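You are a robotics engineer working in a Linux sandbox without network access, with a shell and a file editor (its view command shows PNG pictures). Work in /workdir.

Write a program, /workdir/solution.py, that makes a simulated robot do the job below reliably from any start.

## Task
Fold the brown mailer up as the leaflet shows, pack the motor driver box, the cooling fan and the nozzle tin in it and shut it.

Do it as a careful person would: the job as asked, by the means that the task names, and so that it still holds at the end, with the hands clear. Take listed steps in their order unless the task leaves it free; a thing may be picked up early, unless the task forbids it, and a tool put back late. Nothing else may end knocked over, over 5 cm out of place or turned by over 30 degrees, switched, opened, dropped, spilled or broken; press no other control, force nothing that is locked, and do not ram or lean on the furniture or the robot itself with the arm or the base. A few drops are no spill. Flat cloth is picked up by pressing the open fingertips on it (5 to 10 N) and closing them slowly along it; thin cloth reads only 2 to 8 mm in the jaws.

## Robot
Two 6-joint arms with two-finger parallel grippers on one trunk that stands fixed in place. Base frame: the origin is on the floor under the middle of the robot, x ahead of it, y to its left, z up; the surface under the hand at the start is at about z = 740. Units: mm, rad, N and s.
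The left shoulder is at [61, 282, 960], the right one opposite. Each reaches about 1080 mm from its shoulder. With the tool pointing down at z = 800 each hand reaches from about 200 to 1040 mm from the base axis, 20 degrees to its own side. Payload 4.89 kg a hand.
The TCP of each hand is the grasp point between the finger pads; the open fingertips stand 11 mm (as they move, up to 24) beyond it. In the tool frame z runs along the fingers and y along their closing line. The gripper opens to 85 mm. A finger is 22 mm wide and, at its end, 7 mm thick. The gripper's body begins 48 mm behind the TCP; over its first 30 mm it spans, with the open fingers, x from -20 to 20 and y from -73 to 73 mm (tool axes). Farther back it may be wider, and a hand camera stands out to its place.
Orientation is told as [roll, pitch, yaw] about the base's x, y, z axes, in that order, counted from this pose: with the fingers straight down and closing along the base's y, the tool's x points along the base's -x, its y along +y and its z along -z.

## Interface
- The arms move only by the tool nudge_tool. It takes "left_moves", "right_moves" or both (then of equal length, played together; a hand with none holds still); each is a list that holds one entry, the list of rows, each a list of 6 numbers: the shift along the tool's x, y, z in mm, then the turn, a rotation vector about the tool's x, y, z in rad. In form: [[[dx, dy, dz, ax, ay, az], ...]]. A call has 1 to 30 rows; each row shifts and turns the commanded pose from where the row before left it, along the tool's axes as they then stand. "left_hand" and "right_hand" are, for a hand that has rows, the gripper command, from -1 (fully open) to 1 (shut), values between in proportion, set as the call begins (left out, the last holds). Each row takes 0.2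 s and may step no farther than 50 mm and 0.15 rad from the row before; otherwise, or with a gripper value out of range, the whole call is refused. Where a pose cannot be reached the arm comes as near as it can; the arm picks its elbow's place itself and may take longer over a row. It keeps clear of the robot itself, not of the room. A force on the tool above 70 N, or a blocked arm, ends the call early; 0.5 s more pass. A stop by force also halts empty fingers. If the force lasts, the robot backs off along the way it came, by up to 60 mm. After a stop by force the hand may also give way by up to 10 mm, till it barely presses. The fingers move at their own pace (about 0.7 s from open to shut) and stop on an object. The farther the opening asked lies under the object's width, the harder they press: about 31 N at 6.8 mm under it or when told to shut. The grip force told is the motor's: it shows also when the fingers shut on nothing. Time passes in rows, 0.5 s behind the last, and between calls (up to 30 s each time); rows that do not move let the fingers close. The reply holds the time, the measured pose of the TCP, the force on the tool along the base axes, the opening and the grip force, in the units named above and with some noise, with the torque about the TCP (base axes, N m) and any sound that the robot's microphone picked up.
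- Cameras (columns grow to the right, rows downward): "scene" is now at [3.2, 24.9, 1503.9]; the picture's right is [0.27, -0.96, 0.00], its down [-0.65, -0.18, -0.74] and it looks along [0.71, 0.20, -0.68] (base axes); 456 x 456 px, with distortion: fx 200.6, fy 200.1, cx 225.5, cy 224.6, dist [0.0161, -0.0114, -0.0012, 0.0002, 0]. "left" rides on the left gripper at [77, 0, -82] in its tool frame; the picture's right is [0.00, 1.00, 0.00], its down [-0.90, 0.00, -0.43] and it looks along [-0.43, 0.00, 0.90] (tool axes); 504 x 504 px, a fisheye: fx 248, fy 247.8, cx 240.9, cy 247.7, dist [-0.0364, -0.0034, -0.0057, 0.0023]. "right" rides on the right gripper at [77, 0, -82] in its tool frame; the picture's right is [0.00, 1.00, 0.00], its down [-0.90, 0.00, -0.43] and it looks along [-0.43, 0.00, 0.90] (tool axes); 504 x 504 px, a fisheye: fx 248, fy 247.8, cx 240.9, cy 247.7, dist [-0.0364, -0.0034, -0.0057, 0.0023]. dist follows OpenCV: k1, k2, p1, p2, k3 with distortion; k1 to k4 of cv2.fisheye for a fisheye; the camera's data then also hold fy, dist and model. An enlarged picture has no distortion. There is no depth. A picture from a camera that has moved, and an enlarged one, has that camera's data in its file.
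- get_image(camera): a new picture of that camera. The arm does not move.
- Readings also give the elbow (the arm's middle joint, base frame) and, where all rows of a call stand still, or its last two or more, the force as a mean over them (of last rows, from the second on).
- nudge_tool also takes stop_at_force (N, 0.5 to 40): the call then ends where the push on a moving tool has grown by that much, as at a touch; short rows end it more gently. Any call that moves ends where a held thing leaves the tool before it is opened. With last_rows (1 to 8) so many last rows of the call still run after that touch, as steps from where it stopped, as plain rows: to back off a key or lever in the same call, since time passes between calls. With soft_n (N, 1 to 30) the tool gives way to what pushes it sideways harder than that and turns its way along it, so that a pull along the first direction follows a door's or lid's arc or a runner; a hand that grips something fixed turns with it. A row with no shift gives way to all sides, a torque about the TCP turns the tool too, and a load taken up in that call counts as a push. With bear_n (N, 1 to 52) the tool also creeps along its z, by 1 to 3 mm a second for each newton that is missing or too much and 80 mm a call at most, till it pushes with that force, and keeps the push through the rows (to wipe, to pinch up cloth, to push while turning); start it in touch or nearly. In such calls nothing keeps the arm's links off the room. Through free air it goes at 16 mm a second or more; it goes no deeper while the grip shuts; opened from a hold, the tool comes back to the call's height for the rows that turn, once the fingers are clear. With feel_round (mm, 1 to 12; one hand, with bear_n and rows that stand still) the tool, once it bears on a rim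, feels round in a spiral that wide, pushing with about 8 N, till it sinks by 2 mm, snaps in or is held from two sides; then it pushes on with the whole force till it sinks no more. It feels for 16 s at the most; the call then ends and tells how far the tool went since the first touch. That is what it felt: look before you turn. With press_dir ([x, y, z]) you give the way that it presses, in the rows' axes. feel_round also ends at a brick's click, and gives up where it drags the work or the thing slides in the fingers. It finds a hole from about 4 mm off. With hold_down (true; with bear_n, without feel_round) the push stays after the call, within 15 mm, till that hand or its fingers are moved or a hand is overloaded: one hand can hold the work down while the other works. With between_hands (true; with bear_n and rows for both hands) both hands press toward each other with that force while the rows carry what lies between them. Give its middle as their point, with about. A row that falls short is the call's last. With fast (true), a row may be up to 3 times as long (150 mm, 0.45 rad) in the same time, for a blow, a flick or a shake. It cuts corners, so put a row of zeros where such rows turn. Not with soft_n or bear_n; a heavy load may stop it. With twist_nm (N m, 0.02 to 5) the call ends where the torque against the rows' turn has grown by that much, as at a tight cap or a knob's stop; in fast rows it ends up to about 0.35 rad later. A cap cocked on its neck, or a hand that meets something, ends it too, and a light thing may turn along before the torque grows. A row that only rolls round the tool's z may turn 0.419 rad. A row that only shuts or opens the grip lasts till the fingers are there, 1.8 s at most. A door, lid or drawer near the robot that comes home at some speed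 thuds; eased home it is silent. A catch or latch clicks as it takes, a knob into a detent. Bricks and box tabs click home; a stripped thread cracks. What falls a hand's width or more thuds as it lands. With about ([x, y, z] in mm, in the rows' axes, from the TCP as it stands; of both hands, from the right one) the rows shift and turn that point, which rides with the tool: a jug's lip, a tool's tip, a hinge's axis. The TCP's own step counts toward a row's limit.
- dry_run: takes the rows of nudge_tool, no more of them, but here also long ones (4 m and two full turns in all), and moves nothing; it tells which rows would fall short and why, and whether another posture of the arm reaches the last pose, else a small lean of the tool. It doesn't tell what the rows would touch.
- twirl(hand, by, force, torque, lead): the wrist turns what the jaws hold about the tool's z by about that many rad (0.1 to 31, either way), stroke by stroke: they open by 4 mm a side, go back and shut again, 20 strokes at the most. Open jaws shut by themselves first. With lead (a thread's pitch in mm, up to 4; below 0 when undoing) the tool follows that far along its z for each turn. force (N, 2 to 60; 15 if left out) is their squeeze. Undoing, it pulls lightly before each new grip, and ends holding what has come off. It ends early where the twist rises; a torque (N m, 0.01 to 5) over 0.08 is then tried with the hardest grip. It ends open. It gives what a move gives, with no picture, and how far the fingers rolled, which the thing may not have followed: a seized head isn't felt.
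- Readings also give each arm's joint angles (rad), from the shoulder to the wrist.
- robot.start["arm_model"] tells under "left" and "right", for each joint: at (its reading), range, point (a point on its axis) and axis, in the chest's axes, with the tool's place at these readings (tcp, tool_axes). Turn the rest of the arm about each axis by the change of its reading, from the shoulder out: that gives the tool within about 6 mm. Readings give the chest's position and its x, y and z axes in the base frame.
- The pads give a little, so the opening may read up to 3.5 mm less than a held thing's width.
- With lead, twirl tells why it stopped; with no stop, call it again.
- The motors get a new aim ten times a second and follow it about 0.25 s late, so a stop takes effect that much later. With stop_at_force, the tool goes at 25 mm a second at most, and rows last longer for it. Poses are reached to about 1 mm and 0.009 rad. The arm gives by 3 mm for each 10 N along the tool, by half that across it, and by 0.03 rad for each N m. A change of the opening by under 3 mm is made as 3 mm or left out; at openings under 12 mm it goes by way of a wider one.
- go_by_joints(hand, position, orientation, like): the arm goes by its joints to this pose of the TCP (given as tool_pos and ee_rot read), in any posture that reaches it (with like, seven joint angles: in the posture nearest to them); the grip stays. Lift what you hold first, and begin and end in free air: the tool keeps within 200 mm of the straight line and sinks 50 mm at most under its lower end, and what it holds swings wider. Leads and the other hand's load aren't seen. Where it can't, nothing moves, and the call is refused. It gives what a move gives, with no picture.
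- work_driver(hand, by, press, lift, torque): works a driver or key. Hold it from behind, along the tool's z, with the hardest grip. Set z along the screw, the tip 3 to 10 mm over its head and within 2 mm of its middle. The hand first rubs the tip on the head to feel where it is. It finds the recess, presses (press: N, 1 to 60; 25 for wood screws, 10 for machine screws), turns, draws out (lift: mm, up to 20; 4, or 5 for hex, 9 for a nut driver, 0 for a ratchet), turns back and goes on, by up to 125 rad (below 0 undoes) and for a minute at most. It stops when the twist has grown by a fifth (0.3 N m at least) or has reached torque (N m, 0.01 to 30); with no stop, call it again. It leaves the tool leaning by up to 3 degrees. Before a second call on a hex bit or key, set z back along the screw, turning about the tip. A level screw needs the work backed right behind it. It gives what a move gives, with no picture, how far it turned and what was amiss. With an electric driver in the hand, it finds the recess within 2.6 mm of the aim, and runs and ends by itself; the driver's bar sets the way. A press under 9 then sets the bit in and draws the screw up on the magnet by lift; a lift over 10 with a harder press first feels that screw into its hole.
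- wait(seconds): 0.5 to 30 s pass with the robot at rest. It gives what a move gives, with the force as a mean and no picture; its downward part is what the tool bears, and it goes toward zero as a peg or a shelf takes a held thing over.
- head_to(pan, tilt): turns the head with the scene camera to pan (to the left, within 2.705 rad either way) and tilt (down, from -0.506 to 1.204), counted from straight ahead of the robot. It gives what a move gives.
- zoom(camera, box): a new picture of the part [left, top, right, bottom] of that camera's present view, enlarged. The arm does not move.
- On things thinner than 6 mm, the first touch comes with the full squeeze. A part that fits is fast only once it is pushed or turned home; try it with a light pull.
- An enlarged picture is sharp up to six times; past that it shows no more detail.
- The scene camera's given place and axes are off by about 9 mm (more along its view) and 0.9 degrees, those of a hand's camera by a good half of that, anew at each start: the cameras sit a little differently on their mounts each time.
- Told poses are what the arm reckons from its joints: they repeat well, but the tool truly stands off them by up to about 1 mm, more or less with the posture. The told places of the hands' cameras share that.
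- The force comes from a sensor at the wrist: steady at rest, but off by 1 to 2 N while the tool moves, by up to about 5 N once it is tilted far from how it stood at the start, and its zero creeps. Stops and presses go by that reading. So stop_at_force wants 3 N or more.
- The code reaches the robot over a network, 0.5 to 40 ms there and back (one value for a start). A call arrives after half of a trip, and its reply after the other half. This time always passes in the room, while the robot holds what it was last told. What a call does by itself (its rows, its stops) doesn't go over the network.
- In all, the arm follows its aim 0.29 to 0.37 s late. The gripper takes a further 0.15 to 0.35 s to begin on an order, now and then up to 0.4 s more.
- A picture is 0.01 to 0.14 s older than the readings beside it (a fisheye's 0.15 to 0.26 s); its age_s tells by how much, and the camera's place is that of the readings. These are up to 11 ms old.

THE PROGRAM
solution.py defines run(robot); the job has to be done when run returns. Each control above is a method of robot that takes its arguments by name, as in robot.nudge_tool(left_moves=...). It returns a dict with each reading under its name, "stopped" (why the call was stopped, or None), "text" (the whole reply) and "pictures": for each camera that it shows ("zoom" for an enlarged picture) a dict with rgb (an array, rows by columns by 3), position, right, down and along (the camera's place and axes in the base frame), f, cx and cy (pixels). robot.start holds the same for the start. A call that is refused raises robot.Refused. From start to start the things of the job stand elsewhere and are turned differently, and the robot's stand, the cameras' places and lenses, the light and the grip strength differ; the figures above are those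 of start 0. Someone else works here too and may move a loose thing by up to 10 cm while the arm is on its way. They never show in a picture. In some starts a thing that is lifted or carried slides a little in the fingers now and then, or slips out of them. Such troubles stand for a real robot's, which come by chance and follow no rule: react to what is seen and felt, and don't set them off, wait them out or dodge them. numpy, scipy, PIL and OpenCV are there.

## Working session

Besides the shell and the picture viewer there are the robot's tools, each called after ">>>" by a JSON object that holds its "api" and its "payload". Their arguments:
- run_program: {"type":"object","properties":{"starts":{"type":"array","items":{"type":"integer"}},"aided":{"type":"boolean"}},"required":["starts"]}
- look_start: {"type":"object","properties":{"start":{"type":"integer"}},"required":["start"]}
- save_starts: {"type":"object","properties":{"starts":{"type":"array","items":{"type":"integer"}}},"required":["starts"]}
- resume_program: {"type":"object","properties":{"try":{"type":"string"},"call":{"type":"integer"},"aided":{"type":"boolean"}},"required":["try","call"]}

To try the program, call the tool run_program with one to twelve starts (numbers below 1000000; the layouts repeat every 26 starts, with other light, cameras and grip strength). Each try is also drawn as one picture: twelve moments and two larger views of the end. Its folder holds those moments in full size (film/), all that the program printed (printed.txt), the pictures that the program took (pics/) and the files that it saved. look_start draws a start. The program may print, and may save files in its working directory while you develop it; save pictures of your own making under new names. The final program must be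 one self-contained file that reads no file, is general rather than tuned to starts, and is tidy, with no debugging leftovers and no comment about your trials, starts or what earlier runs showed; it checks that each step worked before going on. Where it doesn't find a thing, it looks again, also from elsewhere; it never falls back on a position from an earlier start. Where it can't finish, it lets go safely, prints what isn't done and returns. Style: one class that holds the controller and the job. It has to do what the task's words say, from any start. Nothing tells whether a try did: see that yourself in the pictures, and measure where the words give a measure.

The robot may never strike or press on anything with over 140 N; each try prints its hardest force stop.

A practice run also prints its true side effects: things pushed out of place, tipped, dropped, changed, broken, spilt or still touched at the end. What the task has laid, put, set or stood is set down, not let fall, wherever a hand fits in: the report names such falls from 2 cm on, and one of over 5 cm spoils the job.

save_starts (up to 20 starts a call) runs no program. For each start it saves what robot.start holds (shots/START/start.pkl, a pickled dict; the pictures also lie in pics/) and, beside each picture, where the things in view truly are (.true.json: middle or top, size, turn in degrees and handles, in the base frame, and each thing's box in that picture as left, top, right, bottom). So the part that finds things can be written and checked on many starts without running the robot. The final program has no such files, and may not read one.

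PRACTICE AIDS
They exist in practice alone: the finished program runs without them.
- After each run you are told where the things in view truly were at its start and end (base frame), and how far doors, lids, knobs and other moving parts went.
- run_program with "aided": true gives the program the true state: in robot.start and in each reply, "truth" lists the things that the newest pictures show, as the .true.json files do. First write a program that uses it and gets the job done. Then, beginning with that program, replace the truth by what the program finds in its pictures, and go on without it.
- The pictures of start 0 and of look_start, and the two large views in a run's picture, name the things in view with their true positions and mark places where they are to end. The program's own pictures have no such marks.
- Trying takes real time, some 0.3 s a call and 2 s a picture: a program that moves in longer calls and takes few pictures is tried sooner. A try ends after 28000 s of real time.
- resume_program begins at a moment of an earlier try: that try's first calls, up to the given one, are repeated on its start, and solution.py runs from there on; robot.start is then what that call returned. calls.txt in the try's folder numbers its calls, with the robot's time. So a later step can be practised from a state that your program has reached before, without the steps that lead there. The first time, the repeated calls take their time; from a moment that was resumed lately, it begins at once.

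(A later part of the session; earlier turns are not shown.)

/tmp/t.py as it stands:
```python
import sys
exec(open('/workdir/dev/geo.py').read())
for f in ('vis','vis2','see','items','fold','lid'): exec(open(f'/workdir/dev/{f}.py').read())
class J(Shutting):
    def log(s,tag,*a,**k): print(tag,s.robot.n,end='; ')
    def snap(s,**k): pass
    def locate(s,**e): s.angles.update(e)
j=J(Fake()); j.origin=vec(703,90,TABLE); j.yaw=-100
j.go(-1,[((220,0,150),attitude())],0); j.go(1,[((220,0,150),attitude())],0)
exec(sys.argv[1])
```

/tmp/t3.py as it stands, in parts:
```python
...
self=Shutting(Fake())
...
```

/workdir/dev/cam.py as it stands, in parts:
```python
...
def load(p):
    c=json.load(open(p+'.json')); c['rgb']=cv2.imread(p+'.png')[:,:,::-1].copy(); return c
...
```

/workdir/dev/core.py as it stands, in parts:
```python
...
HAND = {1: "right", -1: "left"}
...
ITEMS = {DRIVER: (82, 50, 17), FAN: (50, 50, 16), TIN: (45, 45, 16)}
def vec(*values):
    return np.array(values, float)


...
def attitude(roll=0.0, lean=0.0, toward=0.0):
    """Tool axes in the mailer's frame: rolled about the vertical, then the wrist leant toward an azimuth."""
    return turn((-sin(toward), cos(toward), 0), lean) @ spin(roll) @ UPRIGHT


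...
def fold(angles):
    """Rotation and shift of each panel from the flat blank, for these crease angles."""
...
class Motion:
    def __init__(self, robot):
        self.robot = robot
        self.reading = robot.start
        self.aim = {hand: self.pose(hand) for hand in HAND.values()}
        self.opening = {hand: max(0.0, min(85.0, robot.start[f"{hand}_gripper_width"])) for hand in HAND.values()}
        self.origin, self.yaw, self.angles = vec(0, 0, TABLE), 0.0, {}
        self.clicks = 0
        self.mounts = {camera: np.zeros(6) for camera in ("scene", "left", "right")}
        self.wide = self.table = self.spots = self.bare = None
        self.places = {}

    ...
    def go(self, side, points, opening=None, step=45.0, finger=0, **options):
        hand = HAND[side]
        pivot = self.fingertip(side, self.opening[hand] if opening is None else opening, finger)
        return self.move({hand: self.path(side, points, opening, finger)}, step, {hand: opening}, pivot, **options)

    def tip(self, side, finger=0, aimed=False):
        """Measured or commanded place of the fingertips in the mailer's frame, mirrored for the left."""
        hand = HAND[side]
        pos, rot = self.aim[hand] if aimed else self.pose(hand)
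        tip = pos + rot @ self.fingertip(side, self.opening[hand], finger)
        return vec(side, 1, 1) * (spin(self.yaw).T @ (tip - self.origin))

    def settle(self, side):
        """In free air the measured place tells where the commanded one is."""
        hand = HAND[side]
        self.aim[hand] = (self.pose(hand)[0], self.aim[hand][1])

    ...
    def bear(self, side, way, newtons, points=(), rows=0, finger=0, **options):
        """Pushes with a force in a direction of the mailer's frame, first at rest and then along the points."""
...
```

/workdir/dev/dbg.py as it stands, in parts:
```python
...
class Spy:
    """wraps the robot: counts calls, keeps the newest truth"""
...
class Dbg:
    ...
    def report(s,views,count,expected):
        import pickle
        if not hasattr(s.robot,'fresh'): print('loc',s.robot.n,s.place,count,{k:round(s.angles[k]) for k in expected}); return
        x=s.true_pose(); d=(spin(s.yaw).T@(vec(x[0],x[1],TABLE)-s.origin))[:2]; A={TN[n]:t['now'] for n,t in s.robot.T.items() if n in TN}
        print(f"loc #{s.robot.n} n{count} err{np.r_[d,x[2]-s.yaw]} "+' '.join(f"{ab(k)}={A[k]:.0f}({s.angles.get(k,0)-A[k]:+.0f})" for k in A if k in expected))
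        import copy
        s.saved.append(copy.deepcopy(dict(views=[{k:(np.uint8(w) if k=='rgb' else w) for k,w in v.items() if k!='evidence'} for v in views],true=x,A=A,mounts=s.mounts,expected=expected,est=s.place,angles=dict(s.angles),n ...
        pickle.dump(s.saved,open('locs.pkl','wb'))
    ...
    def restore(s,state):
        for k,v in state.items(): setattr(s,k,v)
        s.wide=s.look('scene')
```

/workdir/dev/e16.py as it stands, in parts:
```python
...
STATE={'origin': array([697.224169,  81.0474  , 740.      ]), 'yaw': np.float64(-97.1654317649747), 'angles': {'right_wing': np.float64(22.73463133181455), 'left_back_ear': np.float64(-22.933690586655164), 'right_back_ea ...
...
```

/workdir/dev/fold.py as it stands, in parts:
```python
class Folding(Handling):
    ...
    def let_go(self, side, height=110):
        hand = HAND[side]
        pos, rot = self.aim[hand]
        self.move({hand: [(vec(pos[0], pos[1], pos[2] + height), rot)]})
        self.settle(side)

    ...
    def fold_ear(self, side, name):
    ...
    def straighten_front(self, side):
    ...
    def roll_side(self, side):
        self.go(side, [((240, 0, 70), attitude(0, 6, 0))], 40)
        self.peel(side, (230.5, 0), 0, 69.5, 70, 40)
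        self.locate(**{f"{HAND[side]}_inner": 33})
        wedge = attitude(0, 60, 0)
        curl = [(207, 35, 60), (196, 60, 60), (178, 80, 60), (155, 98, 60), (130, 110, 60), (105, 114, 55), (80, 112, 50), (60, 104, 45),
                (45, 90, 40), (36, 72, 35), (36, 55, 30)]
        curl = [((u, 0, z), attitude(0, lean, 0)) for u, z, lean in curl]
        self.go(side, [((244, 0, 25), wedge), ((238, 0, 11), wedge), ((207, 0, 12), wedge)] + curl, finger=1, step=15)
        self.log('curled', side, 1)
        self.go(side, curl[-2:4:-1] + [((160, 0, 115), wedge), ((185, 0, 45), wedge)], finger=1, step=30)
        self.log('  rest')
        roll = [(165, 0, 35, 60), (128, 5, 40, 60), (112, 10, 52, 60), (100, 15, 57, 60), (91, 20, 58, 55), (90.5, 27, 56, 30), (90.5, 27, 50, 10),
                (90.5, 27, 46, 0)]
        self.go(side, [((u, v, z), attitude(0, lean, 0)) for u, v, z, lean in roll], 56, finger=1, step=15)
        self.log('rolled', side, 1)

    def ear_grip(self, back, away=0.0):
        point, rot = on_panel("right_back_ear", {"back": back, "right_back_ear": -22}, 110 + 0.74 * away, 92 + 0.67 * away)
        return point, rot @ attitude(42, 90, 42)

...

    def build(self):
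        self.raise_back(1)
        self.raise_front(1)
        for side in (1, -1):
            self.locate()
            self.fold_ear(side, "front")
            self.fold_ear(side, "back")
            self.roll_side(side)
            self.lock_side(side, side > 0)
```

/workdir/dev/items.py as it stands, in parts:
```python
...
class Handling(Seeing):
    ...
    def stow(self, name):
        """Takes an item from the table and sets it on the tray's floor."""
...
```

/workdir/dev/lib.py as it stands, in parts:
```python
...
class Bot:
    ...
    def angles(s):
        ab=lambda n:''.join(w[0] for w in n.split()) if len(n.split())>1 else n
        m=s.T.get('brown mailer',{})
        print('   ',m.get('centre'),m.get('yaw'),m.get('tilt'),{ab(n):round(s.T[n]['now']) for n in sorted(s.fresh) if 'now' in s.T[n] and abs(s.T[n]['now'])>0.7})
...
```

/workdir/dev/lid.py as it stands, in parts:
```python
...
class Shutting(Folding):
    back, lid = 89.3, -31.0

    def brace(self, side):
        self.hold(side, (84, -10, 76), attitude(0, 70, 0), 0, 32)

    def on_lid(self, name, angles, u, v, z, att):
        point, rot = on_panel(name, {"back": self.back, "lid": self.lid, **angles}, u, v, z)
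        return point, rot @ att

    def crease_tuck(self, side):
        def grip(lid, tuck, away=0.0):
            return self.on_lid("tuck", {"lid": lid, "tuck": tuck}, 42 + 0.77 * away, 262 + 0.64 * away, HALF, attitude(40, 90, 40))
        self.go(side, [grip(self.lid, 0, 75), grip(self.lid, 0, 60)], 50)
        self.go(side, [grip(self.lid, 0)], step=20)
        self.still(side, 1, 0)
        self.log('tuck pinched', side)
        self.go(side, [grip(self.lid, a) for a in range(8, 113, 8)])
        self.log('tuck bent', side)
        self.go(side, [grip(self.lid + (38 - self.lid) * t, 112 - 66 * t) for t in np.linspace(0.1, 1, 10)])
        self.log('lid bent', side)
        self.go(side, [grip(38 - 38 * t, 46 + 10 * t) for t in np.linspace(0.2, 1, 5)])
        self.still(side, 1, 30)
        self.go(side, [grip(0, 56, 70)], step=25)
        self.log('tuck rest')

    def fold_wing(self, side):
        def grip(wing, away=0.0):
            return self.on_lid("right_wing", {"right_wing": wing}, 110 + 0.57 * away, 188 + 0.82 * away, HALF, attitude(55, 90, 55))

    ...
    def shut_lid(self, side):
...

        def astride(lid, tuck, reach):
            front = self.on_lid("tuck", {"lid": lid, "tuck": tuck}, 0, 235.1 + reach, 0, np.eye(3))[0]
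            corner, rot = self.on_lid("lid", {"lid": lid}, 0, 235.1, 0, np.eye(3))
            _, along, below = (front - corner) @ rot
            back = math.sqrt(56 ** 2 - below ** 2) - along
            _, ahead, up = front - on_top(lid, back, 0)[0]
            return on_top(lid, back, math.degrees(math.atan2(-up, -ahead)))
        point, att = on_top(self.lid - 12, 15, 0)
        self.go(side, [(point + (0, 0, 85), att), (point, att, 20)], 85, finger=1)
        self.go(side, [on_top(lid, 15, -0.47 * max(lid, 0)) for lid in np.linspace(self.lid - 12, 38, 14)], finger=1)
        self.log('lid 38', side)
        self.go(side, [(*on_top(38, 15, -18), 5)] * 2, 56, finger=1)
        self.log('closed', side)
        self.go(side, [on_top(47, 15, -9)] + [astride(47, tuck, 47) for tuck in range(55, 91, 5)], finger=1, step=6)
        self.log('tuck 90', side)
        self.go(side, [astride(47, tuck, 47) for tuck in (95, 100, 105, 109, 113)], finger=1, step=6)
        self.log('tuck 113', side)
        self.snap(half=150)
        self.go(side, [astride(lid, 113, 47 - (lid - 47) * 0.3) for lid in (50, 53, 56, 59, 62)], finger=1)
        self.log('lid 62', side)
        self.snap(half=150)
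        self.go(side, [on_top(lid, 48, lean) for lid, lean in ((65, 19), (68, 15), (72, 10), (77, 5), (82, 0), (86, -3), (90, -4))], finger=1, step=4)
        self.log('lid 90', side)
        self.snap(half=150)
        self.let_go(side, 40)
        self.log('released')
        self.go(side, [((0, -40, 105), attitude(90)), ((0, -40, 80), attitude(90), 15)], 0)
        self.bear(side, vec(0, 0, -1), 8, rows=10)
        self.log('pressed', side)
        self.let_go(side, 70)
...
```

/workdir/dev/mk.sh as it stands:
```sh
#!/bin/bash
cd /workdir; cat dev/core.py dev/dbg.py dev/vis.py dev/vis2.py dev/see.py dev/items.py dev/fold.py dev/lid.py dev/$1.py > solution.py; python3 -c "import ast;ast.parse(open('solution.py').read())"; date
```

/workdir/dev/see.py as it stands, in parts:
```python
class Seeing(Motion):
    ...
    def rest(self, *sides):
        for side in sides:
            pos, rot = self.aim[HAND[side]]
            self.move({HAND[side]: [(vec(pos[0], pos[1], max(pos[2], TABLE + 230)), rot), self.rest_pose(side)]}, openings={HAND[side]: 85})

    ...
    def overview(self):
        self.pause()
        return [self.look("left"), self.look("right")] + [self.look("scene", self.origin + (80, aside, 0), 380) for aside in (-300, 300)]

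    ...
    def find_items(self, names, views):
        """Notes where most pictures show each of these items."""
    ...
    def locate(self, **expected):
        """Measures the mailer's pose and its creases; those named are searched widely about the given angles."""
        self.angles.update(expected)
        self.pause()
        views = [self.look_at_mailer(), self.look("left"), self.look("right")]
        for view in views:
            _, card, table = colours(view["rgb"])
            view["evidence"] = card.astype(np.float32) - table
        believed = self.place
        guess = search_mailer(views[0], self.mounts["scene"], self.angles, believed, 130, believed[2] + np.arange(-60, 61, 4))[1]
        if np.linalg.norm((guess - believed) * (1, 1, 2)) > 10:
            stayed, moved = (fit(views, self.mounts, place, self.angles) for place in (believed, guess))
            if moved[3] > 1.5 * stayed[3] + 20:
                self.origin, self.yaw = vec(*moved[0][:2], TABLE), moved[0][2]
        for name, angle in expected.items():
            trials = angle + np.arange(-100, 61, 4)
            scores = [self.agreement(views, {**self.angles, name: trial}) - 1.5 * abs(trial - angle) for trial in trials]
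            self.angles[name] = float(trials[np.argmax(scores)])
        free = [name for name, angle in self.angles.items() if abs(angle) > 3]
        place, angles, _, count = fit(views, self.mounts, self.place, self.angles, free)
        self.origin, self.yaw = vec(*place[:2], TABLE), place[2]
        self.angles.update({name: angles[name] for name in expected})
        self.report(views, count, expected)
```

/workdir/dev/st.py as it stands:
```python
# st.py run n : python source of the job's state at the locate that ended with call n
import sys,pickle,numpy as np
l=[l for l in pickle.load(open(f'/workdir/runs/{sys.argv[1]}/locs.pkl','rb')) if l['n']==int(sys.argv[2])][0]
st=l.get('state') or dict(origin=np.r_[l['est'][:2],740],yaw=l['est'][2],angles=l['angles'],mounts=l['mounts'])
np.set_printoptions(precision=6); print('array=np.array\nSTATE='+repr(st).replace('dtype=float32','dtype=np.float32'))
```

```bash
cd /workdir && ls runs | tail -20; for r in 043_start28 043_start26; do echo == $r; cat runs/$r/printed.txt | cut -c1-220; done; echo; cat runs/044*/printed.txt | cut -c1-220
```

```text
033_start4
034_start4
035_start4
036_start4
037_start4
038_start4
039_start4
040_start4
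041_start0
041_start12
041_start13
041_start15
042_start26
042_start28
042_start37
042_start41
043_start26
043_start28
043_start41
044_start26
== 043_start28
calibrated 1505 #31 t37 off[-0.2 -0.9 -0. ] 
loc #85 n437 err[-0.1 -0.8  0. ] 
dragged #88 t138 tip[122.   -1.    1.6] F[-3.5 -3.8 14.6] w86/4 off[-20.3  50.1  40.7] 
loc #95 n451 err[ 0.2 -0.5 -0. ] 
loc #100 n465 err[ 0.4 -0.6  0. ] 
dragged #103 t157 tip[121.3   0.3   1.9] F[-0.6 -3.6 12.5] w86/3 off[-9.6 27.4 14.8] 
loc #109 n441 err[ 0.6 -0.3  0. ] 
loc #114 n478 err[ 0.9 -0.4  0.1] 
dragged #117 t174 tip[121.3   0.7   1.5] F[ 1.1 -1.5 13.3] w86/4 off[-4.5 17.7  8.2] 
loc #124 n441 err[ 0.7 -0.3  0.1] 
loc #129 n473 err[ 0.8 -0.1  0.1] 
dragged #132 t192 tip[123.2   1.7   1.9] F[ 1.1 -0.5 14.1] w86/3 off[-1.8 10.3  3.9] 
loc #138 n387 err[ 0.4 -0.3  0.1] 
loc #143 n424 err[0.3 0.2 0. ] 
dragged #146 t208 tip[121.1   3.3   0.9] F[ 0.3  2.9 13.1] w86/3 off[-1.1  5.5  0.6] 
loc #153 n401 err[ 0.5 -0.2  0.1] 
SETBACK the blank does not follow the fingers
end #153 t214 off[ 0.5 -0.2  0.1] 
== 043_start26
calibrated 1491 #31 t36 off[ 1.5 -0.6 -0.3] 
loc #85 n500 err[ 1.5 -0.8 -0.2] 
dragged #88 t134 tip[123.1  -0.1   1.1] F[ 5.3 -0.1 11.5] w87/3 off[-6.2  9.8  2.7] 
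loc #95 n414 err[ 1.7 -0.9 -0.2] 
loc #100 n468 err[ 1.7 -1.  -0.2] 
dragged #103 t152 tip[125.2   1.6   2.1] F[ 5.6  1.9 12.7] w86/1 off[-1.2  5.1  1.1] 
loc #109 n403 err[ 1.9 -0.6 -0.2] 
loc #114 n456 err[ 1.6 -0.9 -0.3] 
dragged #117 t169 tip[124.6   1.5   2. ] F[ 3.2 -0.5 14.9] w85/1 off[0.  4.5 1.1] 
loc #123 n403 err[ 1.8 -0.8 -0.2] 
START #123 t175 off[ 1.8 -0.8 -0.2] 
peeled #132 t194 tip[114.3 191.9  47. ] F[4.3 2.7 1.7] w41/2 off[ 1.  -0.6  0.3] rw=49
loc #137 n258 err[ 1.5 -1.7 -0.3] rw=20(-1)
pinched #140 t202 tip[104.8 186.8  29.9] F[3.8 0.8 1.2] w3/22 off[ 1.  -1.5 -0.1] back=5 lid=2 rw=28
pressed #149 t227 tip[38.2 20.7 24.7] F[ 3.4  1.3 38.1] w0/17 off[ 1.5 -1.7 -0.3] back=152 lbe=-47 lid=-59 rbe=-47 rw=21
released #150 t232 tip[170.  125.2  48.8] F[ 1.  -0.9  0.8] w0/21 off[ 1.6 -1.6 -0.4] back=77 lbe=-22 rbe=-22
loc #154 n295 err[ 1.5 -1.6 -0.2] back=77(+2) lid=-59(+32)
peeled #165 t256 tip[ 30.4 -95.5  55.6] F[ 1.9 -4.1  0.2] w41/2 off[1.5 0.3 0.7] front=55 lid=-25
loc #170 n216 err[ 1.6 -1.  -0.2] front=23(-1) lbe=-22(+14) rw=21(+10)
pressed #175 t274 tip[29.1 -9.7 19.5] F[ 3.4 -1.2 37.4] w0/17 off[ 1.5 -1.2 -0.3] front=162 lfe=-79 rfe=-79
released #176 t276 tip[  44.6 -115.4   46.7] F[-0.  -1.2  1.2] w0/21 off[ 1.5 -1.2 -0.2] front=90 lfe=-41 rfe=-41
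loc #180 n298 err[ 1.8 -1.4 -0.3] front=90(-0) lbe=-22(+27)
loc #184 n299 err[ 1.8 -1.4 -0.3] lbe=-22(+13)
front ear #186 t289 tip[ 49.5 -40.2  17.2] F[0.8 0.8 0.8] w0/22 off[ 1.8 -1.3 -0.4] front=81 rfe=169
loc #191 n313 err[ 2.1 -1.4 -0.5] rfe=90(-8)
back ear #193 t300 tip[48.9 40.8 18. ] F[ 1.8 -1.2  0.4] w0/22 off[ 2.1 -1.4 -0.5] rbe=171 rfe=90
loc #198 n353 err[ 1.7 -1.2 -0.4] rbe=88(+2)
peeled #203 t316 tip[186.7  -0.2  67. ] F[ 0.6  0.4 -0.5] w41/0 off[ 1.6 -1.2 -0.4] rbe=88 ri=20
loc #208 n320 err[ 1.5 -0.9 -0.3] ri=20(-1) rfe=90(-39)
rolled #212 t334 tip[90.3 27.6 46.8] F[ 0.8 -0.1  1. ] w57/0 off[ 1.5 -0.9 -0.3] rbe=90 ri=111 ro=90 rt=9
pinched #217 t343 tip[83.9 27.6 46.4] F[-0.   0.2 -0.7] w24/22 off[ 7.1 -2.   0.2] ri=124 rt=25
loc #221 n250 err[ 1.4 -0.6 -0.2] rfe=90(-39) rt=26(+40) ro=90(-6) rbe=90(+6)
50 #227 t358 tip[82.9 18.6 74.9] F[ 9.5 -8.2 48.6] w0/17 off[-0.2 -2.1  1.2] back=80 lfe=-39 ri=118 rt=58
locked #229 t362 tip[82.1 19.2 74.2] F[ 7.6 -8.8 48.2] w0/17 off[-0.5 -1.8  0.9] back=82 rbe=91 ri=73 rt=71
loc #233 n308 err[ 1.5 -1.1 -0.5] ri=73(+19) rfe=90(-11) rbe=91(+6)
front ear #235 t370 tip[ 48.8 -40.6  14.7] F[-0.2  2.7 -1.1] w0/22 off[ 1.5 -0.4 -0.3] back=84 front=84 lfe=172 rt=91
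loc #240 n348 err[ 1.5 -1.1 -0.2] lfe=90(+5) ri=70(+20) rbe=90(+6)
back ear #242 t381 tip[48.1 39.5 14.3] F[ 1.3 -0.8  2. ] w0/22 off[ 1.3 -0.8 -0.5] lbe=172 lfe=90 ri=66 rt=95
loc #247 n325 err[ 1.3 -1.  -0.3] lfe=90(+18) ri=65(+26) lbe=89(+0) rbe=90(+6) lid=-25(-6)
peeled #252 t396 tip[185.3   0.4  66.2] F[1.2 0.1 0.2] w41/0 off[ 1.2 -0.8 -0.2] lbe=89 li=21 ri=61 rt=99
loc #257 n360 err[ 1.9 -1.3 -0.3] lfe=90(+21) ri=61(+30) rfe=90(-5) li=21(-1) rbe=90(+6)
rolled #261 t415 tip[91.  27.2 46.4] F[0.4 0.9 1.6] w57/0 off[ 1.8 -0.9 -0.1] back=86 li=112 lo=89 lt=9
pinched #266 t423 tip[84.1 26.7 45.8] F[ 0.1  0.1 -0.5] w20/20 off[-4.3 -1.7 -0.1] tilt1 back=77 front=86 li=126 lt=30 rbe=86
loc #270 n225 err[ 1.8 -2.5 -0.4] lfe=90(+26) ri=61(+36) lt=35(-27) rfe=90(-5) rt=52(+47) ro=90(-29) rbe=86(+10)
50 #276 t439 tip[83.  18.8 73.2] F[ 4.2 -8.7 48.5] w0/22 off[ 3.1 -2.9 -0.9] back=81 li=113 lt=66 rbe=169 ri=85
locked #278 t443 tip[82.9 18.  34.6] F[ 0.3 -0.   1. ] w0/21 off[177.   -8.6  -1.1] tilt43 lt=56 ri=90
  >> 280 heard: thud, thud
loc #285 n0 err[150.   61.5 138.1] lfe=90(+27) ri=90(+7) lt=56(+32) rfe=90(-5) li=113(-21) rt=52(+47) ro=90(-29) rbe=169(-73) back=82(+6)
BUILT #286 t451 off[150.   61.5 138.1] tilt61 
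motor driver box 0.87 #289 t455 err[1.4 0.7] -1 z748
motor driver box 0.86 #292 t459 err[ 1.5 -0.3] -1 z748
loc #300 n1 err[145.6  62.1 139.4] lfe=90(+27) ri=90(+7) lt=56(+32) rfe=90(-5) li=113(-21) rt=52(+47) ro=90(-29) rbe=169(-73)
set -1.5 None #305 t477 tip[13.5  3.8  6.4] F[0.7 0.  0.2] w49/27 off[145.6  62.1 139.4] tilt61 
opened motor driver box #306 t479 tip[13.5  3.8  8.8] F[0.6 0.  0.7] w55/0 err[ 1.4 -1.6] 0 z748
pushed #308 t484 tip[-0.  3. 13.] F[ 1.  -0.2  0.6] w0/16 err[ 4.2 -1.8] 0 z748
cooling fan 0.84 #313 t491 err[ 0.6 -1.3] -4 z748
cooling fan 0.84 #316 t494 err[ 0.5 -0.3] -4 z748
loc #324 n0 err[145.6  62.1 139.4] lfe=90(+27) ri=90(+7) lt=56(+32) rfe=90(-5) li=113(-21) rt=52(+47) ro=90(-29) rbe=169(-73)
set -6.3 None #329 t510 tip[23.3 27.1  4.8] F[0.1 0.7 2.2] w52/25 off[145.6  62.1 139.4] tilt61 
opened cooling fan #330 t512 tip[23.  26.4  6.4] F[-0.4  0.2  1.1] w55/0 err[ 0.9 -0.9] -3 z748
nozzle tin 0.97 #336 t519 err[ 1.7 -2.2] -35 z748
nozzle tin 0.95 #339 t521 err[ 1.7 -2.2] -35 z748
loc #347 n0 err[145.6  62.1 139.4] lfe=90(+27) ri=90(+7) lt=56(+32) rfe=90(-5) li=113(-21) rt=52(+47) ro=90(-29) rbe=169(-73)
set -7.4 None #352 t538 tip[ 20.  -26.    2.3] F[-0.7  0.   1.2] w45/27 off[145.6  62.1 139.4] tilt61 
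opened nozzle tin #353 t540 tip[ 19.9 -26.    4.2] F[-0.6  0.6  0.2] w50/0 err[-0.2 -2.2] -36 z748
loc #362 n17 err[157.9  39.6 136.5] lfe=90(+27) ri=90(+7) lt=56(+32) rfe=90(-5) li=113(-21) rt=52(+47) ro=90(-29) rbe=169(-73)

front pushed #3 t309 tip[ 59.6 -65.2  57.2] F[ 0.9 -7.3  0. ] w0/22 off[ 1.6 -1.2 -0.4] back=76 front=92 lbe=-22 lfe=-41 lid=-25 rbe=88 rfe=90
front free #4 t310 off[ 1.6 -1.2 -0.3] front=90
loc #14 n359 err[ 1.5 -1.  -0.3] ri=21(-1)
rolled #18 t339 tip[90.8 27.  46.9] F[ 0.7 -0.5  0.4] w57/1 off[ 1.5 -1.  -0.3] rbe=90 ri=112 ro=90 rt=9 rw=21
ear pinched #22 t346 tip[108.3  72.4  33.5] F[-0.7  0.2 -0.7] w3/22 off[ 0.3 -0.7 -0. ] ri=114 ro=88
squared #23 t348 tip[109.   64.5  37.6] F[ 0.3  1.2 -0.3] w3/22 off[-0.5 -0.6 -0.1] back=90
pinched #26 t353 tip[82.6 27.3 47. ] F[-7.1  1.3  1.4] w18/24 off[ 3.1 -0.4  0.4] ri=138 ro=90 rt=19
loc #33 n260 err[ 1.7 -0.9 -0.3] 
foot #35 t366 tip[-68.9 -13.   14.2] F[5.4 2.5 6.5] w30/0 off[ 3.5 -0.9  0. ] lid=-28 ri=121 rt=59
block #36 t369 tip[-68.1 -13.3   7.9] F[ 4.8 -5.9 25.2] w30/0 off[ 3.5 -0.9  0. ] 
over #38 t372 tip[83.3 18.1 76.5] F[0.  0.8 0.8] w0/22 off[ 3.5 -0.9  0. ] rt=57
SETBACK stopped in row 7 (right hand): the force on the tool passed its limit at 70 N (the readings are from after the stop); the commanded pose is now the measured one
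end #39 t374 off[ 5.   0.3 -0.5] back=82 ri=109 rt=69
```

```bash
cd /workdir && python3 - <<'E'
s=open('dev/fold.py').read()
a=s.index("    def ear_grip(self"); b=s.index("    def build(self)")
new='''    def pinch_side(self, side):
        """Works the jaws down over the outer and the inner wall till both lie against the ears."""
        upright = attitude()
        self.go(side, [((70.5, 27, 46), upright)], step=7)
        self.go(side, [((70.5, 27, 46), upright)] * 2 + [((70.5, 27, 38), upright), ((77.5, 27, 30), upright)], 40, step=5)
        self.log('w40', side)
        self.go(side, [((77.5, 27, 30), upright)] * 2 + [((77.5, 27, 25), upright), ((81, 27, 20), upright)], 26, step=4)
        self.log('w26', side)
        self.go(side, [((85.2, 27, 20), upright, 3)] + [((85.2, 27, 20), upright)] * 4, 0)
        self.log('pinched', side)

    def lock_side(self, side, first):
        other, slant, down = -side, attitude(0, 46, 0), vec(0, 0, -1)
        self.let_go(other, 60)
        self.pinch_side(side)
        self.angles.update({f"{HAND[side]}_outer": 90, f"{HAND[side]}_top": 53, f"{HAND[side]}_inner": 125})
        self.go(other, [((10, -15, 100), attitude(0, 25, 0)), ((-10, -15, 80), slant)])
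        self.locate()
        self.go(other, [((-45, -15, 40), slant), ((-66, -15, 16), slant, 20), ((-73, -15, 13), slant, 4)])
        self.settle(other)
        self.bear(other, vec(-1, 0, 0), 8, rows=7)
        self.log('foot', other)
        self.bear(other, down, 20, rows=8, hold_down=True)
        self.log('block', other)
        self.go(side, [((85, 27, 20), attitude())] * 3 + [((85, 27, 92), attitude(), 25)], 20)
        self.go(side, [((82.5, 18, 88), attitude())] * 2 + [((82.5, 18, 78), attitude(), 6)], 0)
        self.log('over', side)
        self.bear(side, down, 10, rows=6)
        self.log('10', side)
        self.bear(side, down, 28, rows=6, hold_down=True)
        self.log('28', side)
        foot = self.tip(other)
        self.go(other, [(foot + (-1, 0, 3), slant, 5)])
        self.bear(other, vec(-1, 0, 0), 9, rows=5)
        self.log('foot', other)
        self.bear(side, down, 50, rows=8, hold_down=True)
        self.log('50', side)
        foot = self.tip(other)
        self.go(other, [(foot + (6, 0, 4), slant, 5)])
        self.log('free', side)
        self.go(other, [((-55, 0, 20), slant), ((-10, 0, 90), slant), ((90, 0, 130), attitude(0, 25, 0))])
        self.log('locked', side)
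        self.angles.update({f"{HAND[side]}_top": 88, f"{HAND[side]}_inner": 92, "front": 88, "back": 88})

'''
open('dev/fold.py','w').write(s[:a]+new+s[b:])
E
python3 /tmp/t.py "
j.go(1,[((90.5,27,46),attitude())],56,finger=1)
j.lock_side(1,True)
A=dict(back=77,lid=-25,front=90,right_front_ear=90,right_back_ear=90,right_outer=90,right_wing=21,left_back_ear=-22,left_front_ear=-41)
print()
for c,z,w,t,i in ((70.5,38,40,12,125),(77.5,30,40,15,128),(81,20,26,30,130),(85.2,20,9,59,121)):
    print(c,z,w,clear(1,(c,27,z),attitude(),w,{**A,'right_top':t,'right_inner':i},lim=5))
print(clear(1,(85.2,27,20),attitude(),9,A,other=(-1,(-73,-15,10),attitude(0,46,0),0)))
"; dev/mk.sh e16
```

```text
w40 6; w26 7; pinched 8; foot 11; block 12; over 14; 10 15; 28 16; foot 18; 50 19; free 20; locked 21; 
70.5 38 40 rbe:pad4 ro:pad1 rt:pad1 ri:pad0
77.5 30 40 ri:pad0,backing3
81 20 26 ro:pad4 ri:pad0,backing4
85.2 20 9 rbe:pad3 ro:pad0,follower3,link2 rt:link3 ri:pad0,follower3,link3
rbe:pad3,follower6,link5 ro:pad0,backing6,follower3,link2 rt:follower4,link3 ri:link3,body0,box6,camera0 other:knuckle11
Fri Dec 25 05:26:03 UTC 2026
```

>>> {"api": "resume_program", "payload": {"try": "043_start26", "call": 195, "aided": true}}

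```text
start 26: the program ran to its end; ended at 376 s after 42 calls; force stops 0; side effects: mailer right roll is still touched; picture: runs/045_start26/film.png
truly, at the start (base frame, mm): brown mailer middle [716.0, 123.0, 741.0], turned -93.0 degrees; motor driver box middle [703.0, 449.0, 748.0], turned 118.0 degrees; brown mailer inside top [720.0, 123.0, 743.0], turned -93.0 degrees; cooling fan middle [962.0, -162.0, 748.0], turned 163.0 degrees; nozzle tin middle [701.0, -158.0, 748.0], turned -175.0 degrees; brown mailer left front ear middle [632.0, 238.0, 741.0], turned to -0.0 degrees (shut 90.0, open 0.0); brown mailer right inner wall middle [705.0, -75.0, 741.0], turned to 0.0 degrees (shut 90.0, open 0.0); brown mailer left wall top middle [724.0, 284.0, 741.0], turned to 0.0 degrees (shut 90.0, open 0.0); brown mailer right front ear middle [620.0, 18.0, 741.0], turned to -0.0 degrees (shut 90.0, open 0.0); brown mailer left inner wall middle [726.0, 321.0, 741.0], turned to 0.0 degrees (shut 90.0, open 0.0); brown mailer left outer wall middle [722.0, 246.0, 741.0], turned to -0.0 degrees (shut 90.0, open 0.0); brown mailer right wall top middle [707.0, -38.0, 741.0], turned to 0.0 degrees (shut 90.0, open 0.0); brown mailer front wall middle [625.0, 128.0, 741.0], turned to 0.0 degrees (shut 90.0, open 0.0); brown mailer right outer wall middle [709.0, 0.0, 741.0], turned to -0.0 degrees (shut 90.0, open 0.0); brown mailer left back ear middle [811.0, 228.0, 741.0], turned to 0.0 degrees (shut 90.0, open 0.0); brown mailer right back ear middle [799.0, 8.0, 741.0], turned to 0.0 degrees (shut 90.0, open 0.0)
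truly, at the end (base frame, mm): brown mailer middle [694.0, 77.0, 741.0], turned -96.0 degrees; motor driver box middle [662.0, 434.0, 748.0], turned 170.0 degrees; brown mailer inside top [698.0, 77.0, 743.0], turned -96.0 degrees; cooling fan middle [846.0, -275.0, 748.0], turned 170.0 degrees; nozzle tin middle [711.0, -252.0, 748.0], turned 145.0 degrees; brown mailer right wall top middle [686.0, -7.0, 810.0], turned to 92.7 degrees (shut 90.0, open 0.0); brown mailer right inner wall middle [686.0, -4.0, 776.0], turned to 87.6 degrees (shut 90.0, open 0.0); brown mailer right outer wall middle [686.0, -11.0, 776.0], turned to 90.4 degrees (shut 90.0, open 0.0); brown mailer right lid wing middle [767.0, -32.0, 862.0], turned to 21.0 degrees (shut 90.0, open 0.0); brown mailer right front ear middle [655.0, -4.0, 774.0], turned to 90.1 degrees (shut 90.0, open 0.0); brown mailer left lid wing middle [796.0, 170.0, 857.0], turned to 0.1 degrees (shut 90.0, open 0.0); brown mailer back wall middle [754.0, 71.0, 776.0], turned to 84.4 degrees (shut 90.0, open 0.0); brown mailer lid middle [785.0, 68.0, 857.0], turned to -25.2 degrees (shut 90.0, open 0.0); brown mailer front wall middle [638.0, 83.0, 776.0], turned to 90.4 degrees (shut 90.0, open 0.0); brown mailer left back ear middle [774.0, 178.0, 774.0], turned to -21.8 degrees (shut 90.0, open 0.0); brown mailer left front ear middle [633.0, 188.0, 775.0], turned to -40.5 degrees (shut 90.0, open 0.0)
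truly, parts that move: brown mailer left front ear turns from 90 (shut) to 0 (open) degrees: -0 at the start, -40.6 to -0 on the way, -40.5 at the end; brown mailer right inner wall turns from 90 (shut) to 0 (open) degrees: 0 at the start, 0 to 126.8 on the way, 87.6 at the end; brown mailer left wall top turns from 90 (shut) to 0 (open) degrees: 0 at the start, 0 to 0.9 on the way, 0.8 at the end; brown mailer right front ear turns from 90 (shut) to 0 (open) degrees: -0 at the start, -0 to 90.5 on the way, 90.1 at the end; brown mailer left inner wall turns from 90 (shut) to 0 (open) degrees: 0 at the start, 0 to 0 on the way, 0 at the end; brown mailer left outer wall turns from 90 (shut) to 0 (open) degrees: -0 at the start, -0 to 0.1 on the way, -0 at the end; brown mailer right wall top turns from 90 (shut) to 0 (open) degrees: 0 at the start, -1 to 92.7 on the way, 92.7 at the end; brown mailer front wall turns from 90 (shut) to 0 (open) degrees: 0 at the start, 0 to 92.4 on the way, 90.4 at the end
front pushed #3 t309 tip[ 59.6 -65.1  57.2] F[ 0.1 -8.   0.6] w0/22 off[ 1.6 -1.2 -0.4] back=76 front=92 lbe=-22 lfe=-41 lid=-25 rbe=88 rfe=90
front free #4 t310 off[ 1.6 -1.2 -0.3] front=90
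loc #14 n355 err[ 1.4 -1.  -0.3] ri=22(-2)
rolled #18 t339 tip[90.5 26.3 46.7] F[ 0.4 -0.2  0.9] w57/0 off[ 1.4 -1.  -0.3] rbe=90 ri=111 ro=90 rt=9 rw=21
w40 #21 t345 tip[77.  26.8 32.2] F[-1.7  0.5  4.6] w41/2 off[ 5.6 -1.6 -0.2] ri=127 rt=16
w26 #22 t348 tip[81.4 27.2 27.6] F[ 1.7 -1.2 15.2] w31/14 off[ 7.3 -1.4  0.4] ri=121 rt=32
pinched #23 t350 tip[86.1 27.6 23.5] F[1.5 1.4 8.5] w21/22 off[ 7.3 -1.4  0.4] ri=124 rt=41
loc #28 n256 err[ 1.4 -0.9 -0.2] 
foot #30 t357 tip[-76.9 -14.3  11.1] F[ 7.5 -1.   0.4] w0/22 off[ 0.3 -2.1  0.6] back=79 rt=57
block #31 t359 tip[-76.8 -13.8   6.1] F[ 5.9 -4.8 20.1] w0/22 off[ 0.3 -2.1  0.6] ri=122
over #33 t362 tip[83.2 16.5 78.6] F[-0.3  0.9 -0.1] w0/21 off[ 0.7 -2.   0.5] back=80
10 #34 t364 tip[82.9 17.3 75.7] F[ 1.3 -1.9 10.8] w0/17 off[ 0.7 -2.   0.5] rt=59
28 #35 t366 tip[82.3 17.5 74.9] F[ 3.7 -5.5 27.4] w0/17 off[ 0.7 -1.8  0.7] ri=114 rt=66
foot #37 t369 tip[-77.5 -13.    6.1] F[8.5 0.1 0. ] w0/22 off[ 1.3 -1.9  1. ] back=82 ri=110 rt=70
  >> 38 heard: click, click
50 #38 t372 tip[81.8 18.1 72.9] F[  5.1 -10.1  49.5] w0/17 off[ 1.3 -1.9  1. ] ri=98 rt=82
free #39 t374 tip[81.6 18.  72.5] F[ 3.7 -8.8 48. ] w0/17 off[ 1.3 -1.9  1. ] back=84 ri=91 rt=90
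locked #40 t376 tip[81.4 18.2 72.1] F[ 4.5 -9.3 49.2] w0/16 off[ 1.3 -1.6  0.9] ri=88 rt=93
```

```bash
cd /workdir
tail -22 runs/045_start26/calls.txt | cut -c1-150; python3 -c "
import pickle
for l in pickle.load(open('runs/045_start26/locs.pkl','rb')): print(l['n'])"; grep -n "places" -c dev/dbg.py; cat runs/043_start41/printed.txt | cut -c1-200 | tail -12
```

```text
216 344.7 s nudge_tool
217 347.6 s nudge_tool
218 349.5 s nudge_tool
219 351.2 s nudge_tool
220 352.2 s wait
221 352.2 s zoom
222 352.2 s get_image
223 352.2 s get_image
224 354.7 s nudge_tool
225 356.8 s nudge_tool
226 359.1 s nudge_tool
227 361.0 s nudge_tool
228 362.5 s nudge_tool
229 364.4 s nudge_tool
230 366.4 s nudge_tool
231 367.5 s nudge_tool
232 369.2 s nudge_tool
233 371.5 s nudge_tool
234 373.5 s nudge_tool
235 375.6 s nudge_tool
236 375.7 s get_image
237 375.7 s zoom
14
28
1
loc #109 n378 err[-0.2 -0.4 -0. ] 
loc #114 n430 err[ 0.3 -0.2  0. ] 
dragged #117 t166 tip[123.2   1.7   1.4] F[ 2.4  0.3 11.9] w86/1 off[-2.3  8.7  2.8] 
loc #123 n380 err[ 0.  -0.4 -0.1] 
loc #128 n423 err[ 0.5 -0.4 -0. ] 
dragged #131 t183 tip[123.3   1.7   1.7] F[ 2.1  0.4 12.5] w86/1 off[-1.2  6.   1.9] 
loc #137 n362 err[-0.1 -0.4 -0.1] 
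loc #142 n402 err[ 0.4 -0.2  0. ] 
dragged #145 t199 tip[122.9   1.9   1.7] F[ 1.   0.1 15.5] w86/0 off[-0.6  4.1  1.3] 
loc #151 n354 err[ 0.1 -0.3 -0. ] 
SETBACK the blank does not follow the fingers
end #151 t205 off[ 0.1 -0.3 -0. ] 
```

```bash
cd /workdir && python3 - <<'E'
import re
s=open('dev/lid.py').read()
s=s.replace('''    back, lid = 89.3, -31.0

''','')
s=s.replace('''{"back": self.back, "lid": self.lid, **angles}''','''{**self.angles, **angles}''')
s=s.replace('''    def crease_tuck(self, side):
''','''    def crease_tuck(self, side):
        rest = self.angles["lid"]

''')
s=s.replace("grip(self.lid, 0, 75), grip(self.lid, 0, 60)","grip(rest, 0, 75), grip(rest, 0, 60)").replace("grip(self.lid, 0)","grip(rest, 0)").replace("grip(self.lid, a)","grip(rest, a)").replace("grip(self.lid + (38 - self.lid) * t","grip(rest + (38 - rest) * t")
s=s.replace("self.lid - 12",'self.angles["lid"] - 12')
s=s.replace("astride(lid, 113, 47 - (lid - 47) * 0.3) for lid in (50, 53, 56, 59, 62)","astride(lid, 113, 47 - (lid - 47) * 0.42) for lid in (50, 53, 56, 59, 62, 66)").replace("((65, 19), (68, 15),","((68, 15),")
s+='''
    def shut(self):
        self.locate(lid=self.angles["lid"])
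        self.brace(-1)
        self.go(1, [((200, 120, 250), attitude(0, 30, 30))])
        self.crease_tuck(1)
        self.locate(lid=0, tuck=55, right_wing=21)
        self.go(1, [((210, 40, 220), attitude(0, 60, 10))])
        self.fold_wing(1)
        self.let_go(-1, 60)
        self.go(-1, [((220, 60, 200), attitude(0, 50, 10))])
        self.go(1, [((150, -15, 130), attitude(0, 60, 0))])
        self.locate(lid=0, right_wing=94)
        self.brace(1)
        self.fold_wing(-1)
        self.locate(lid=0, left_wing=94)
        self.go(-1, [((190, 40, 260), attitude(30, 50, 20)), ((80, 40, 300), attitude(70, 10, 0))])
        self.shut_lid(-1)
        self.let_go(1, 60)
        self.rest(1, -1)
        self.locate(lid=90, tuck=90)
'''
open('dev/lid.py','w').write(s)
s=open('dev/see.py').read()
s=s.replace("if abs(angle) > 3]","if abs(angle) > 3 and name not in self.locked]")
open('dev/see.py','w').write(s)
s=open('dev/core.py').read()
s=s.replace("        self.clicks = 0\n","        self.clicks, self.locked = 0, set()\n")
open('dev/core.py','w').write(s)
s=open('dev/fold.py').read()
s=s.replace('''        self.angles.update({f"{HAND[side]}_top": 88, f"{HAND[side]}_inner": 92, "front": 88, "back": 88})
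''','''        roll = {f"{HAND[side]}_{name}": 90 for name in ("outer", "top", "inner", "front_ear", "back_ear")}
        self.angles.update(roll, front=89, back=85 if first else 89)
        self.locked.update(roll, () if first else ("front", "back"))
''')
s=s.replace('''            self.fold_ear(side, "back")
''','''            self.fold_ear(side, "back")
            self.straighten_front(side)
''')
s=s.replace("self.bear(other, vec(-1, 0, 0), 8, rows=7)\n        self.log('foot', other)","self.bear(other, vec(-1, 0, 0), 10, rows=7)\n        self.log('foot', other); self.log('  jaws', side)")
s=s.replace('"_inner": 33})','"_inner": 21})').replace("_inner\": 33})","_inner\": 21})")
open('dev/fold.py','w').write(s)
s=open('dev/dbg.py').read()
s=s.replace("'places','clicks')","'places','clicks','locked')")
open('dev/dbg.py','w').write(s)
E
grep -n "_inner\": " dev/fold.py
(python3 dev/st.py 045_start26 28; cat <<'E'
class Job(Shutting,Dbg):
    quiet=('edge','curled','rest','peeled','pressing','held','ear','front','rolled','w40','over','10','block')
def seq(j):
    j.fold_ear(-1,'front'); j.fold_ear(-1,'back'); j.straighten_front(-1); j.roll_side(-1); j.lock_side(-1,False)
    j.let_go(-1,80); j.rest(1,-1); j.locate(lid=-30); j.find_items(ITEMS,j.overview()); j.quiet=('pressing','held')
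    for n in ITEMS: j.stow(n); j.snap(half=150)
    j.rest(1,-1); j.shut(); j.snap(half=150)
def run(robot):
    j=Job(Spy(robot)); aim=j.aim; j.restore(STATE); j.aim=aim; j.opening={'left':0,'right':0}; j.table=(0,575,-465)
    p,r=j.aim['right']; j.aim['right']=(p-vec(0,0,14),r)
    roll={f"right_{name}": 90 for name in ("outer", "top", "inner", "front_ear", "back_ear")}; j.angles.update(roll,front=89,back=85); j.locked=set(roll)
    try:
        j.locate(); seq(j)
    except Setback as e:
        print('SETBACK',str(e)[:300]); j.log('end'); j.snap()
E
) > dev/e17.py; dev/mk.sh e17; python3 /tmp/t.py "
j.origin=vec(694,77,740); j.yaw=-96; j.table=(0,575,-465)
j.angles=dict(back=89,lid=-30); j.rest(1,-1); j.shut()"
```

```text
140:        self.locate(**{f"{HAND[side]}_inner": 21})
169:        self.angles.update({f"{HAND[side]}_outer": 90, f"{HAND[side]}_top": 53, f"{HAND[side]}_inner": 125})
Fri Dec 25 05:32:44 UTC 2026
pressing 7; held 8; tuck pinched 12; tuck bent 13; lid bent 14; tuck rest 17; wing pinched 21; wing bent 22; wing free 25; wing 90 26; wing 140 27; wing flat 28; wing rest 29; pressing 35; held 36; wing pinched 39; wing bent 40; wing free 43; wing 90 44; wing 140 45; wing flat 46; wing rest 47; lid 38 50; closed 51; tuck 90 52; tuck 113 53; lid 62 54; lid 90 55; released 56; pressed 58; released 59; 
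```

>>> {"api": "resume_program", "payload": {"try": "045_start26", "call": 235, "aided": true}}

```text
start 26: the program ran to its end; ended at 726 s after 228 calls; force stops 0; side effects: none; picture: runs/046_start26/film.png
truly, at the start (base frame, mm): brown mailer middle [716.0, 123.0, 741.0], turned -93.0 degrees; motor driver box middle [703.0, 449.0, 748.0], turned 118.0 degrees; brown mailer inside top [720.0, 123.0, 743.0], turned -93.0 degrees; cooling fan middle [962.0, -162.0, 748.0], turned 163.0 degrees; nozzle tin middle [701.0, -158.0, 748.0], turned -175.0 degrees; brown mailer left front ear middle [632.0, 238.0, 741.0], turned to -0.0 degrees (shut 90.0, open 0.0); brown mailer right inner wall middle [705.0, -75.0, 741.0], turned to 0.0 degrees (shut 90.0, open 0.0); brown mailer left wall top middle [724.0, 284.0, 741.0], turned to 0.0 degrees (shut 90.0, open 0.0); brown mailer right front ear middle [620.0, 18.0, 741.0], turned to -0.0 degrees (shut 90.0, open 0.0); brown mailer left inner wall middle [726.0, 321.0, 741.0], turned to 0.0 degrees (shut 90.0, open 0.0); brown mailer left outer wall middle [722.0, 246.0, 741.0], turned to -0.0 degrees (shut 90.0, open 0.0); brown mailer right wall top middle [707.0, -38.0, 741.0], turned to 0.0 degrees (shut 90.0, open 0.0); brown mailer front wall middle [625.0, 128.0, 741.0], turned to 0.0 degrees (shut 90.0, open 0.0); brown mailer right outer wall middle [709.0, 0.0, 741.0], turned to -0.0 degrees (shut 90.0, open 0.0); brown mailer left back ear middle [811.0, 228.0, 741.0], turned to 0.0 degrees (shut 90.0, open 0.0); brown mailer right back ear middle [799.0, 8.0, 741.0], turned to 0.0 degrees (shut 90.0, open 0.0)
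truly, at the end (base frame, mm): brown mailer middle [701.0, 72.0, 741.0], turned -96.0 degrees; motor driver box middle [707.0, 122.0, 751.0], turned 178.0 degrees; nozzle tin middle [674.0, 58.0, 751.0], turned 154.0 degrees; brown mailer right wall top middle [692.0, -13.0, 810.0], turned to 93.2 degrees (shut 90.0, open 0.0); brown mailer left wall top middle [709.0, 157.0, 810.0], turned to 91.5 degrees (shut 90.0, open 0.0); brown mailer right lid wing middle [691.0, -2.0, 795.0], turned to 94.5 degrees (shut 90.0, open 0.0); brown mailer right front ear middle [660.0, -9.0, 775.0], turned to 89.5 degrees (shut 90.0, open 0.0); brown mailer left front ear middle [678.0, 160.0, 775.0], turned to 89.5 degrees (shut 90.0, open 0.0); brown mailer right outer wall middle [692.0, -16.0, 776.0], turned to 89.6 degrees (shut 90.0, open 0.0); brown mailer left lid wing middle [706.0, 147.0, 795.0], turned to 94.5 degrees (shut 90.0, open 0.0); brown mailer right inner wall middle [692.0, -9.0, 776.0], turned to 86.2 degrees (shut 90.0, open 0.0); brown mailer left outer wall middle [710.0, 160.0, 776.0], turned to 89.6 degrees (shut 90.0, open 0.0); brown mailer left inner wall middle [709.0, 153.0, 776.0], turned to 87.9 degrees (shut 90.0, open 0.0); brown mailer tuck flap middle [648.0, 78.0, 798.0], turned to 97.8 degrees (shut 90.0, open 0.0); brown mailer lid middle [703.0, 72.0, 820.0], turned to 80.1 degrees (shut 90.0, open 0.0); brown mailer front wall middle [644.0, 78.0, 776.0], turned to 89.4 degrees (shut 90.0, open 0.0)
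truly, parts that move: brown mailer left front ear turns from 90 (shut) to 0 (open) degrees: -0 at the start, -40.6 to 172 on the way, 89.5 at the end; brown mailer right inner wall turns from 90 (shut) to 0 (open) degrees: 0 at the start, 0 to 126.8 on the way, 86.2 at the end; brown mailer left wall top turns from 90 (shut) to 0 (open) degrees: 0 at the start, -1.1 to 94.7 on the way, 91.5 at the end; brown mailer right front ear turns from 90 (shut) to 0 (open) degrees: -0 at the start, -0 to 90.5 on the way, 89.5 at the end; brown mailer left inner wall turns from 90 (shut) to 0 (open) degrees: 0 at the start, 0 to 134.7 on the way, 87.9 at the end; brown mailer left outer wall turns from 90 (shut) to 0 (open) degrees: -0 at the start, -0 to 90.4 on the way, 89.6 at the end; brown mailer right wall top turns from 90 (shut) to 0 (open) degrees: 0 at the start, -1 to 94.5 on the way, 93.2 at the end; brown mailer front wall turns from 90 (shut) to 0 (open) degrees: 0 at the start, 0 to 92.4 on the way, 89.4 at the end
 #156 t597 tip[ 39.4 114.3 192.8] F[1.4 0.1 1.4] w3/22 off[ 1.9 -0.4 -0.4] back=89
tuck bent #157 t600 tip[ 40.6  75.6 174.1] F[-2.5 -3.1  3.6] w3/22 off[ 2.2 -0.5 -0.6] lid=-22 tuck=109
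lid bent #158 t603 tip[ 40.1 -34.5 163.6] F[-6.3  1.6  1.9] w3/22 off[ 2.5 -1.3 -0.8] back=91 lid=34 rw=16 tuck=48
tuck rest #161 t608 off[ 2.6 -1.2 -0.7] lid=-2 tuck=55
loc #165 n332 err[ 2.1 -1.3 -0.7] rw=16(+3) lid=-2(+2) tuck=55(+2)
wing pinched #169 t621 tip[105.2  48.1 130.5] F[-0.1 -1.1  0.4] w3/21 off[ 2.2 -0.9 -0.6] 
wing bent #170 t625 tip[ 67.1  29.5 134.9] F[4.7 1.6 0. ] w3/22 off[ 6.1 -4.2  0.7] tilt2 lt=93 rw=114 tuck=53
wing free #173 t630 off[ 8.4 -4.5  1.4] rw=58
wing 90 #174 t634 tip[ 80.4  51.4 138. ] F[ 3.  -0.4  2. ] w36/0 off[7.2 0.3 4.9] lid=4 rw=107
wing 140 #175 t635 tip[ 44.   51.2 128.9] F[2.2 0.1 2.4] w36/1 off[7.  6.6 9.3] lid=6 rw=146
wing flat #176 t638 tip[ 44.2  57.  129.3] F[ 3.6 -3.   2.4] w9/27 off[ 6.1 -2.4  1.4] back=89 li=87 lid=-2 rw=172
wing rest #177 t640 off[14.   7.2  1.3] rw=95
loc #184 n473 err[ 2.3 -2.  -0.3] rw=95(-8) lid=-1(+2)
wing pinched #191 t661 tip[108.   57.4 130.2] F[ 2.  -2.1  1.8] w3/22 off[ 2.  -1.9 -0.7] 
wing bent #192 t667 tip[ 63.8  26.1 132.2] F[-3.2 -0.8 -1. ] w3/22 off[ 1.3 -2.7  0.3] lt=92 lw=112
wing free #195 t673 off[ 1.  -2.4  0.2] lw=56
wing 90 #196 t676 tip[ 80.5  50.2 138.6] F[1.2 0.4 2. ] w36/0 off[ 1.2 -2.2  0. ] lw=94
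wing 140 #197 t678 tip[ 44.6  50.  129.5] F[0.4 0.5 1.4] w36/0 off[ 1.2 -2.   0. ] lw=144 lid=-3
wing flat #198 t680 tip[ 43.6  57.1 128.9] F[-0.7 -2.2  1.1] w8/27 off[ 1.2 -2.   0. ] lw=172
wing rest #199 t684 off[ 1.3 -2.  -0.1] lw=94 lid=-2
loc #203 n254 err[ 1.9 -1.6 -0.6] lw=94(+1) lid=-2(+2)
lid 38 #206 t696 tip[ -0.7 -37.8 159.8] F[0.4 1.6 0. ] w85/0 off[ 1.9 -1.9 -0.5] back=91 lid=32
closed #207 t697 tip[ -0.3 -24.1 155.6] F[-0.1 -0.2 -0.1] w57/0 off[ 1.9 -1.9 -0.5] 
tuck 90 #208 t700 tip[  0.2 -27.8 122. ] F[-0.6 -0.8  3.6] w57/1 off[ 1.9 -1.9 -0.5] lid=43 tuck=94
tuck 113 #209 t702 tip[  0.2 -11.7 108.8] F[ 0.1 -2.1  3.4] w57/1 off[ 1.9 -1.9 -0.5] tuck=115
lid 62 #211 t704 tip[  0.5 -17.4  89.1] F[ 1.5 -1.8  7.9] w58/3 off[ 1.9 -1.9 -0.5] lid=57
lid 90 #214 t708 tip[ -0.3 -28.   80.5] F[ 1.6  3.3 10.9] w58/4 off[ 1.9 -1.9 -0.5] front=89 lid=80 tuck=99
released #216 t709 off[ 1.9 -1.9 -0.5] 
pressed #219 t715 tip[ -0.6 -39.9  87.2] F[-1.   0.6  8.6] w0/21 off[ 1.8 -1.9 -0.5] 
released #220 t716 off[ 1.9 -1.9 -0.5] 
loc #227 n597 err[ 2.   0.1 -0.5] lid=80(+67) tuck=98(+10)
```

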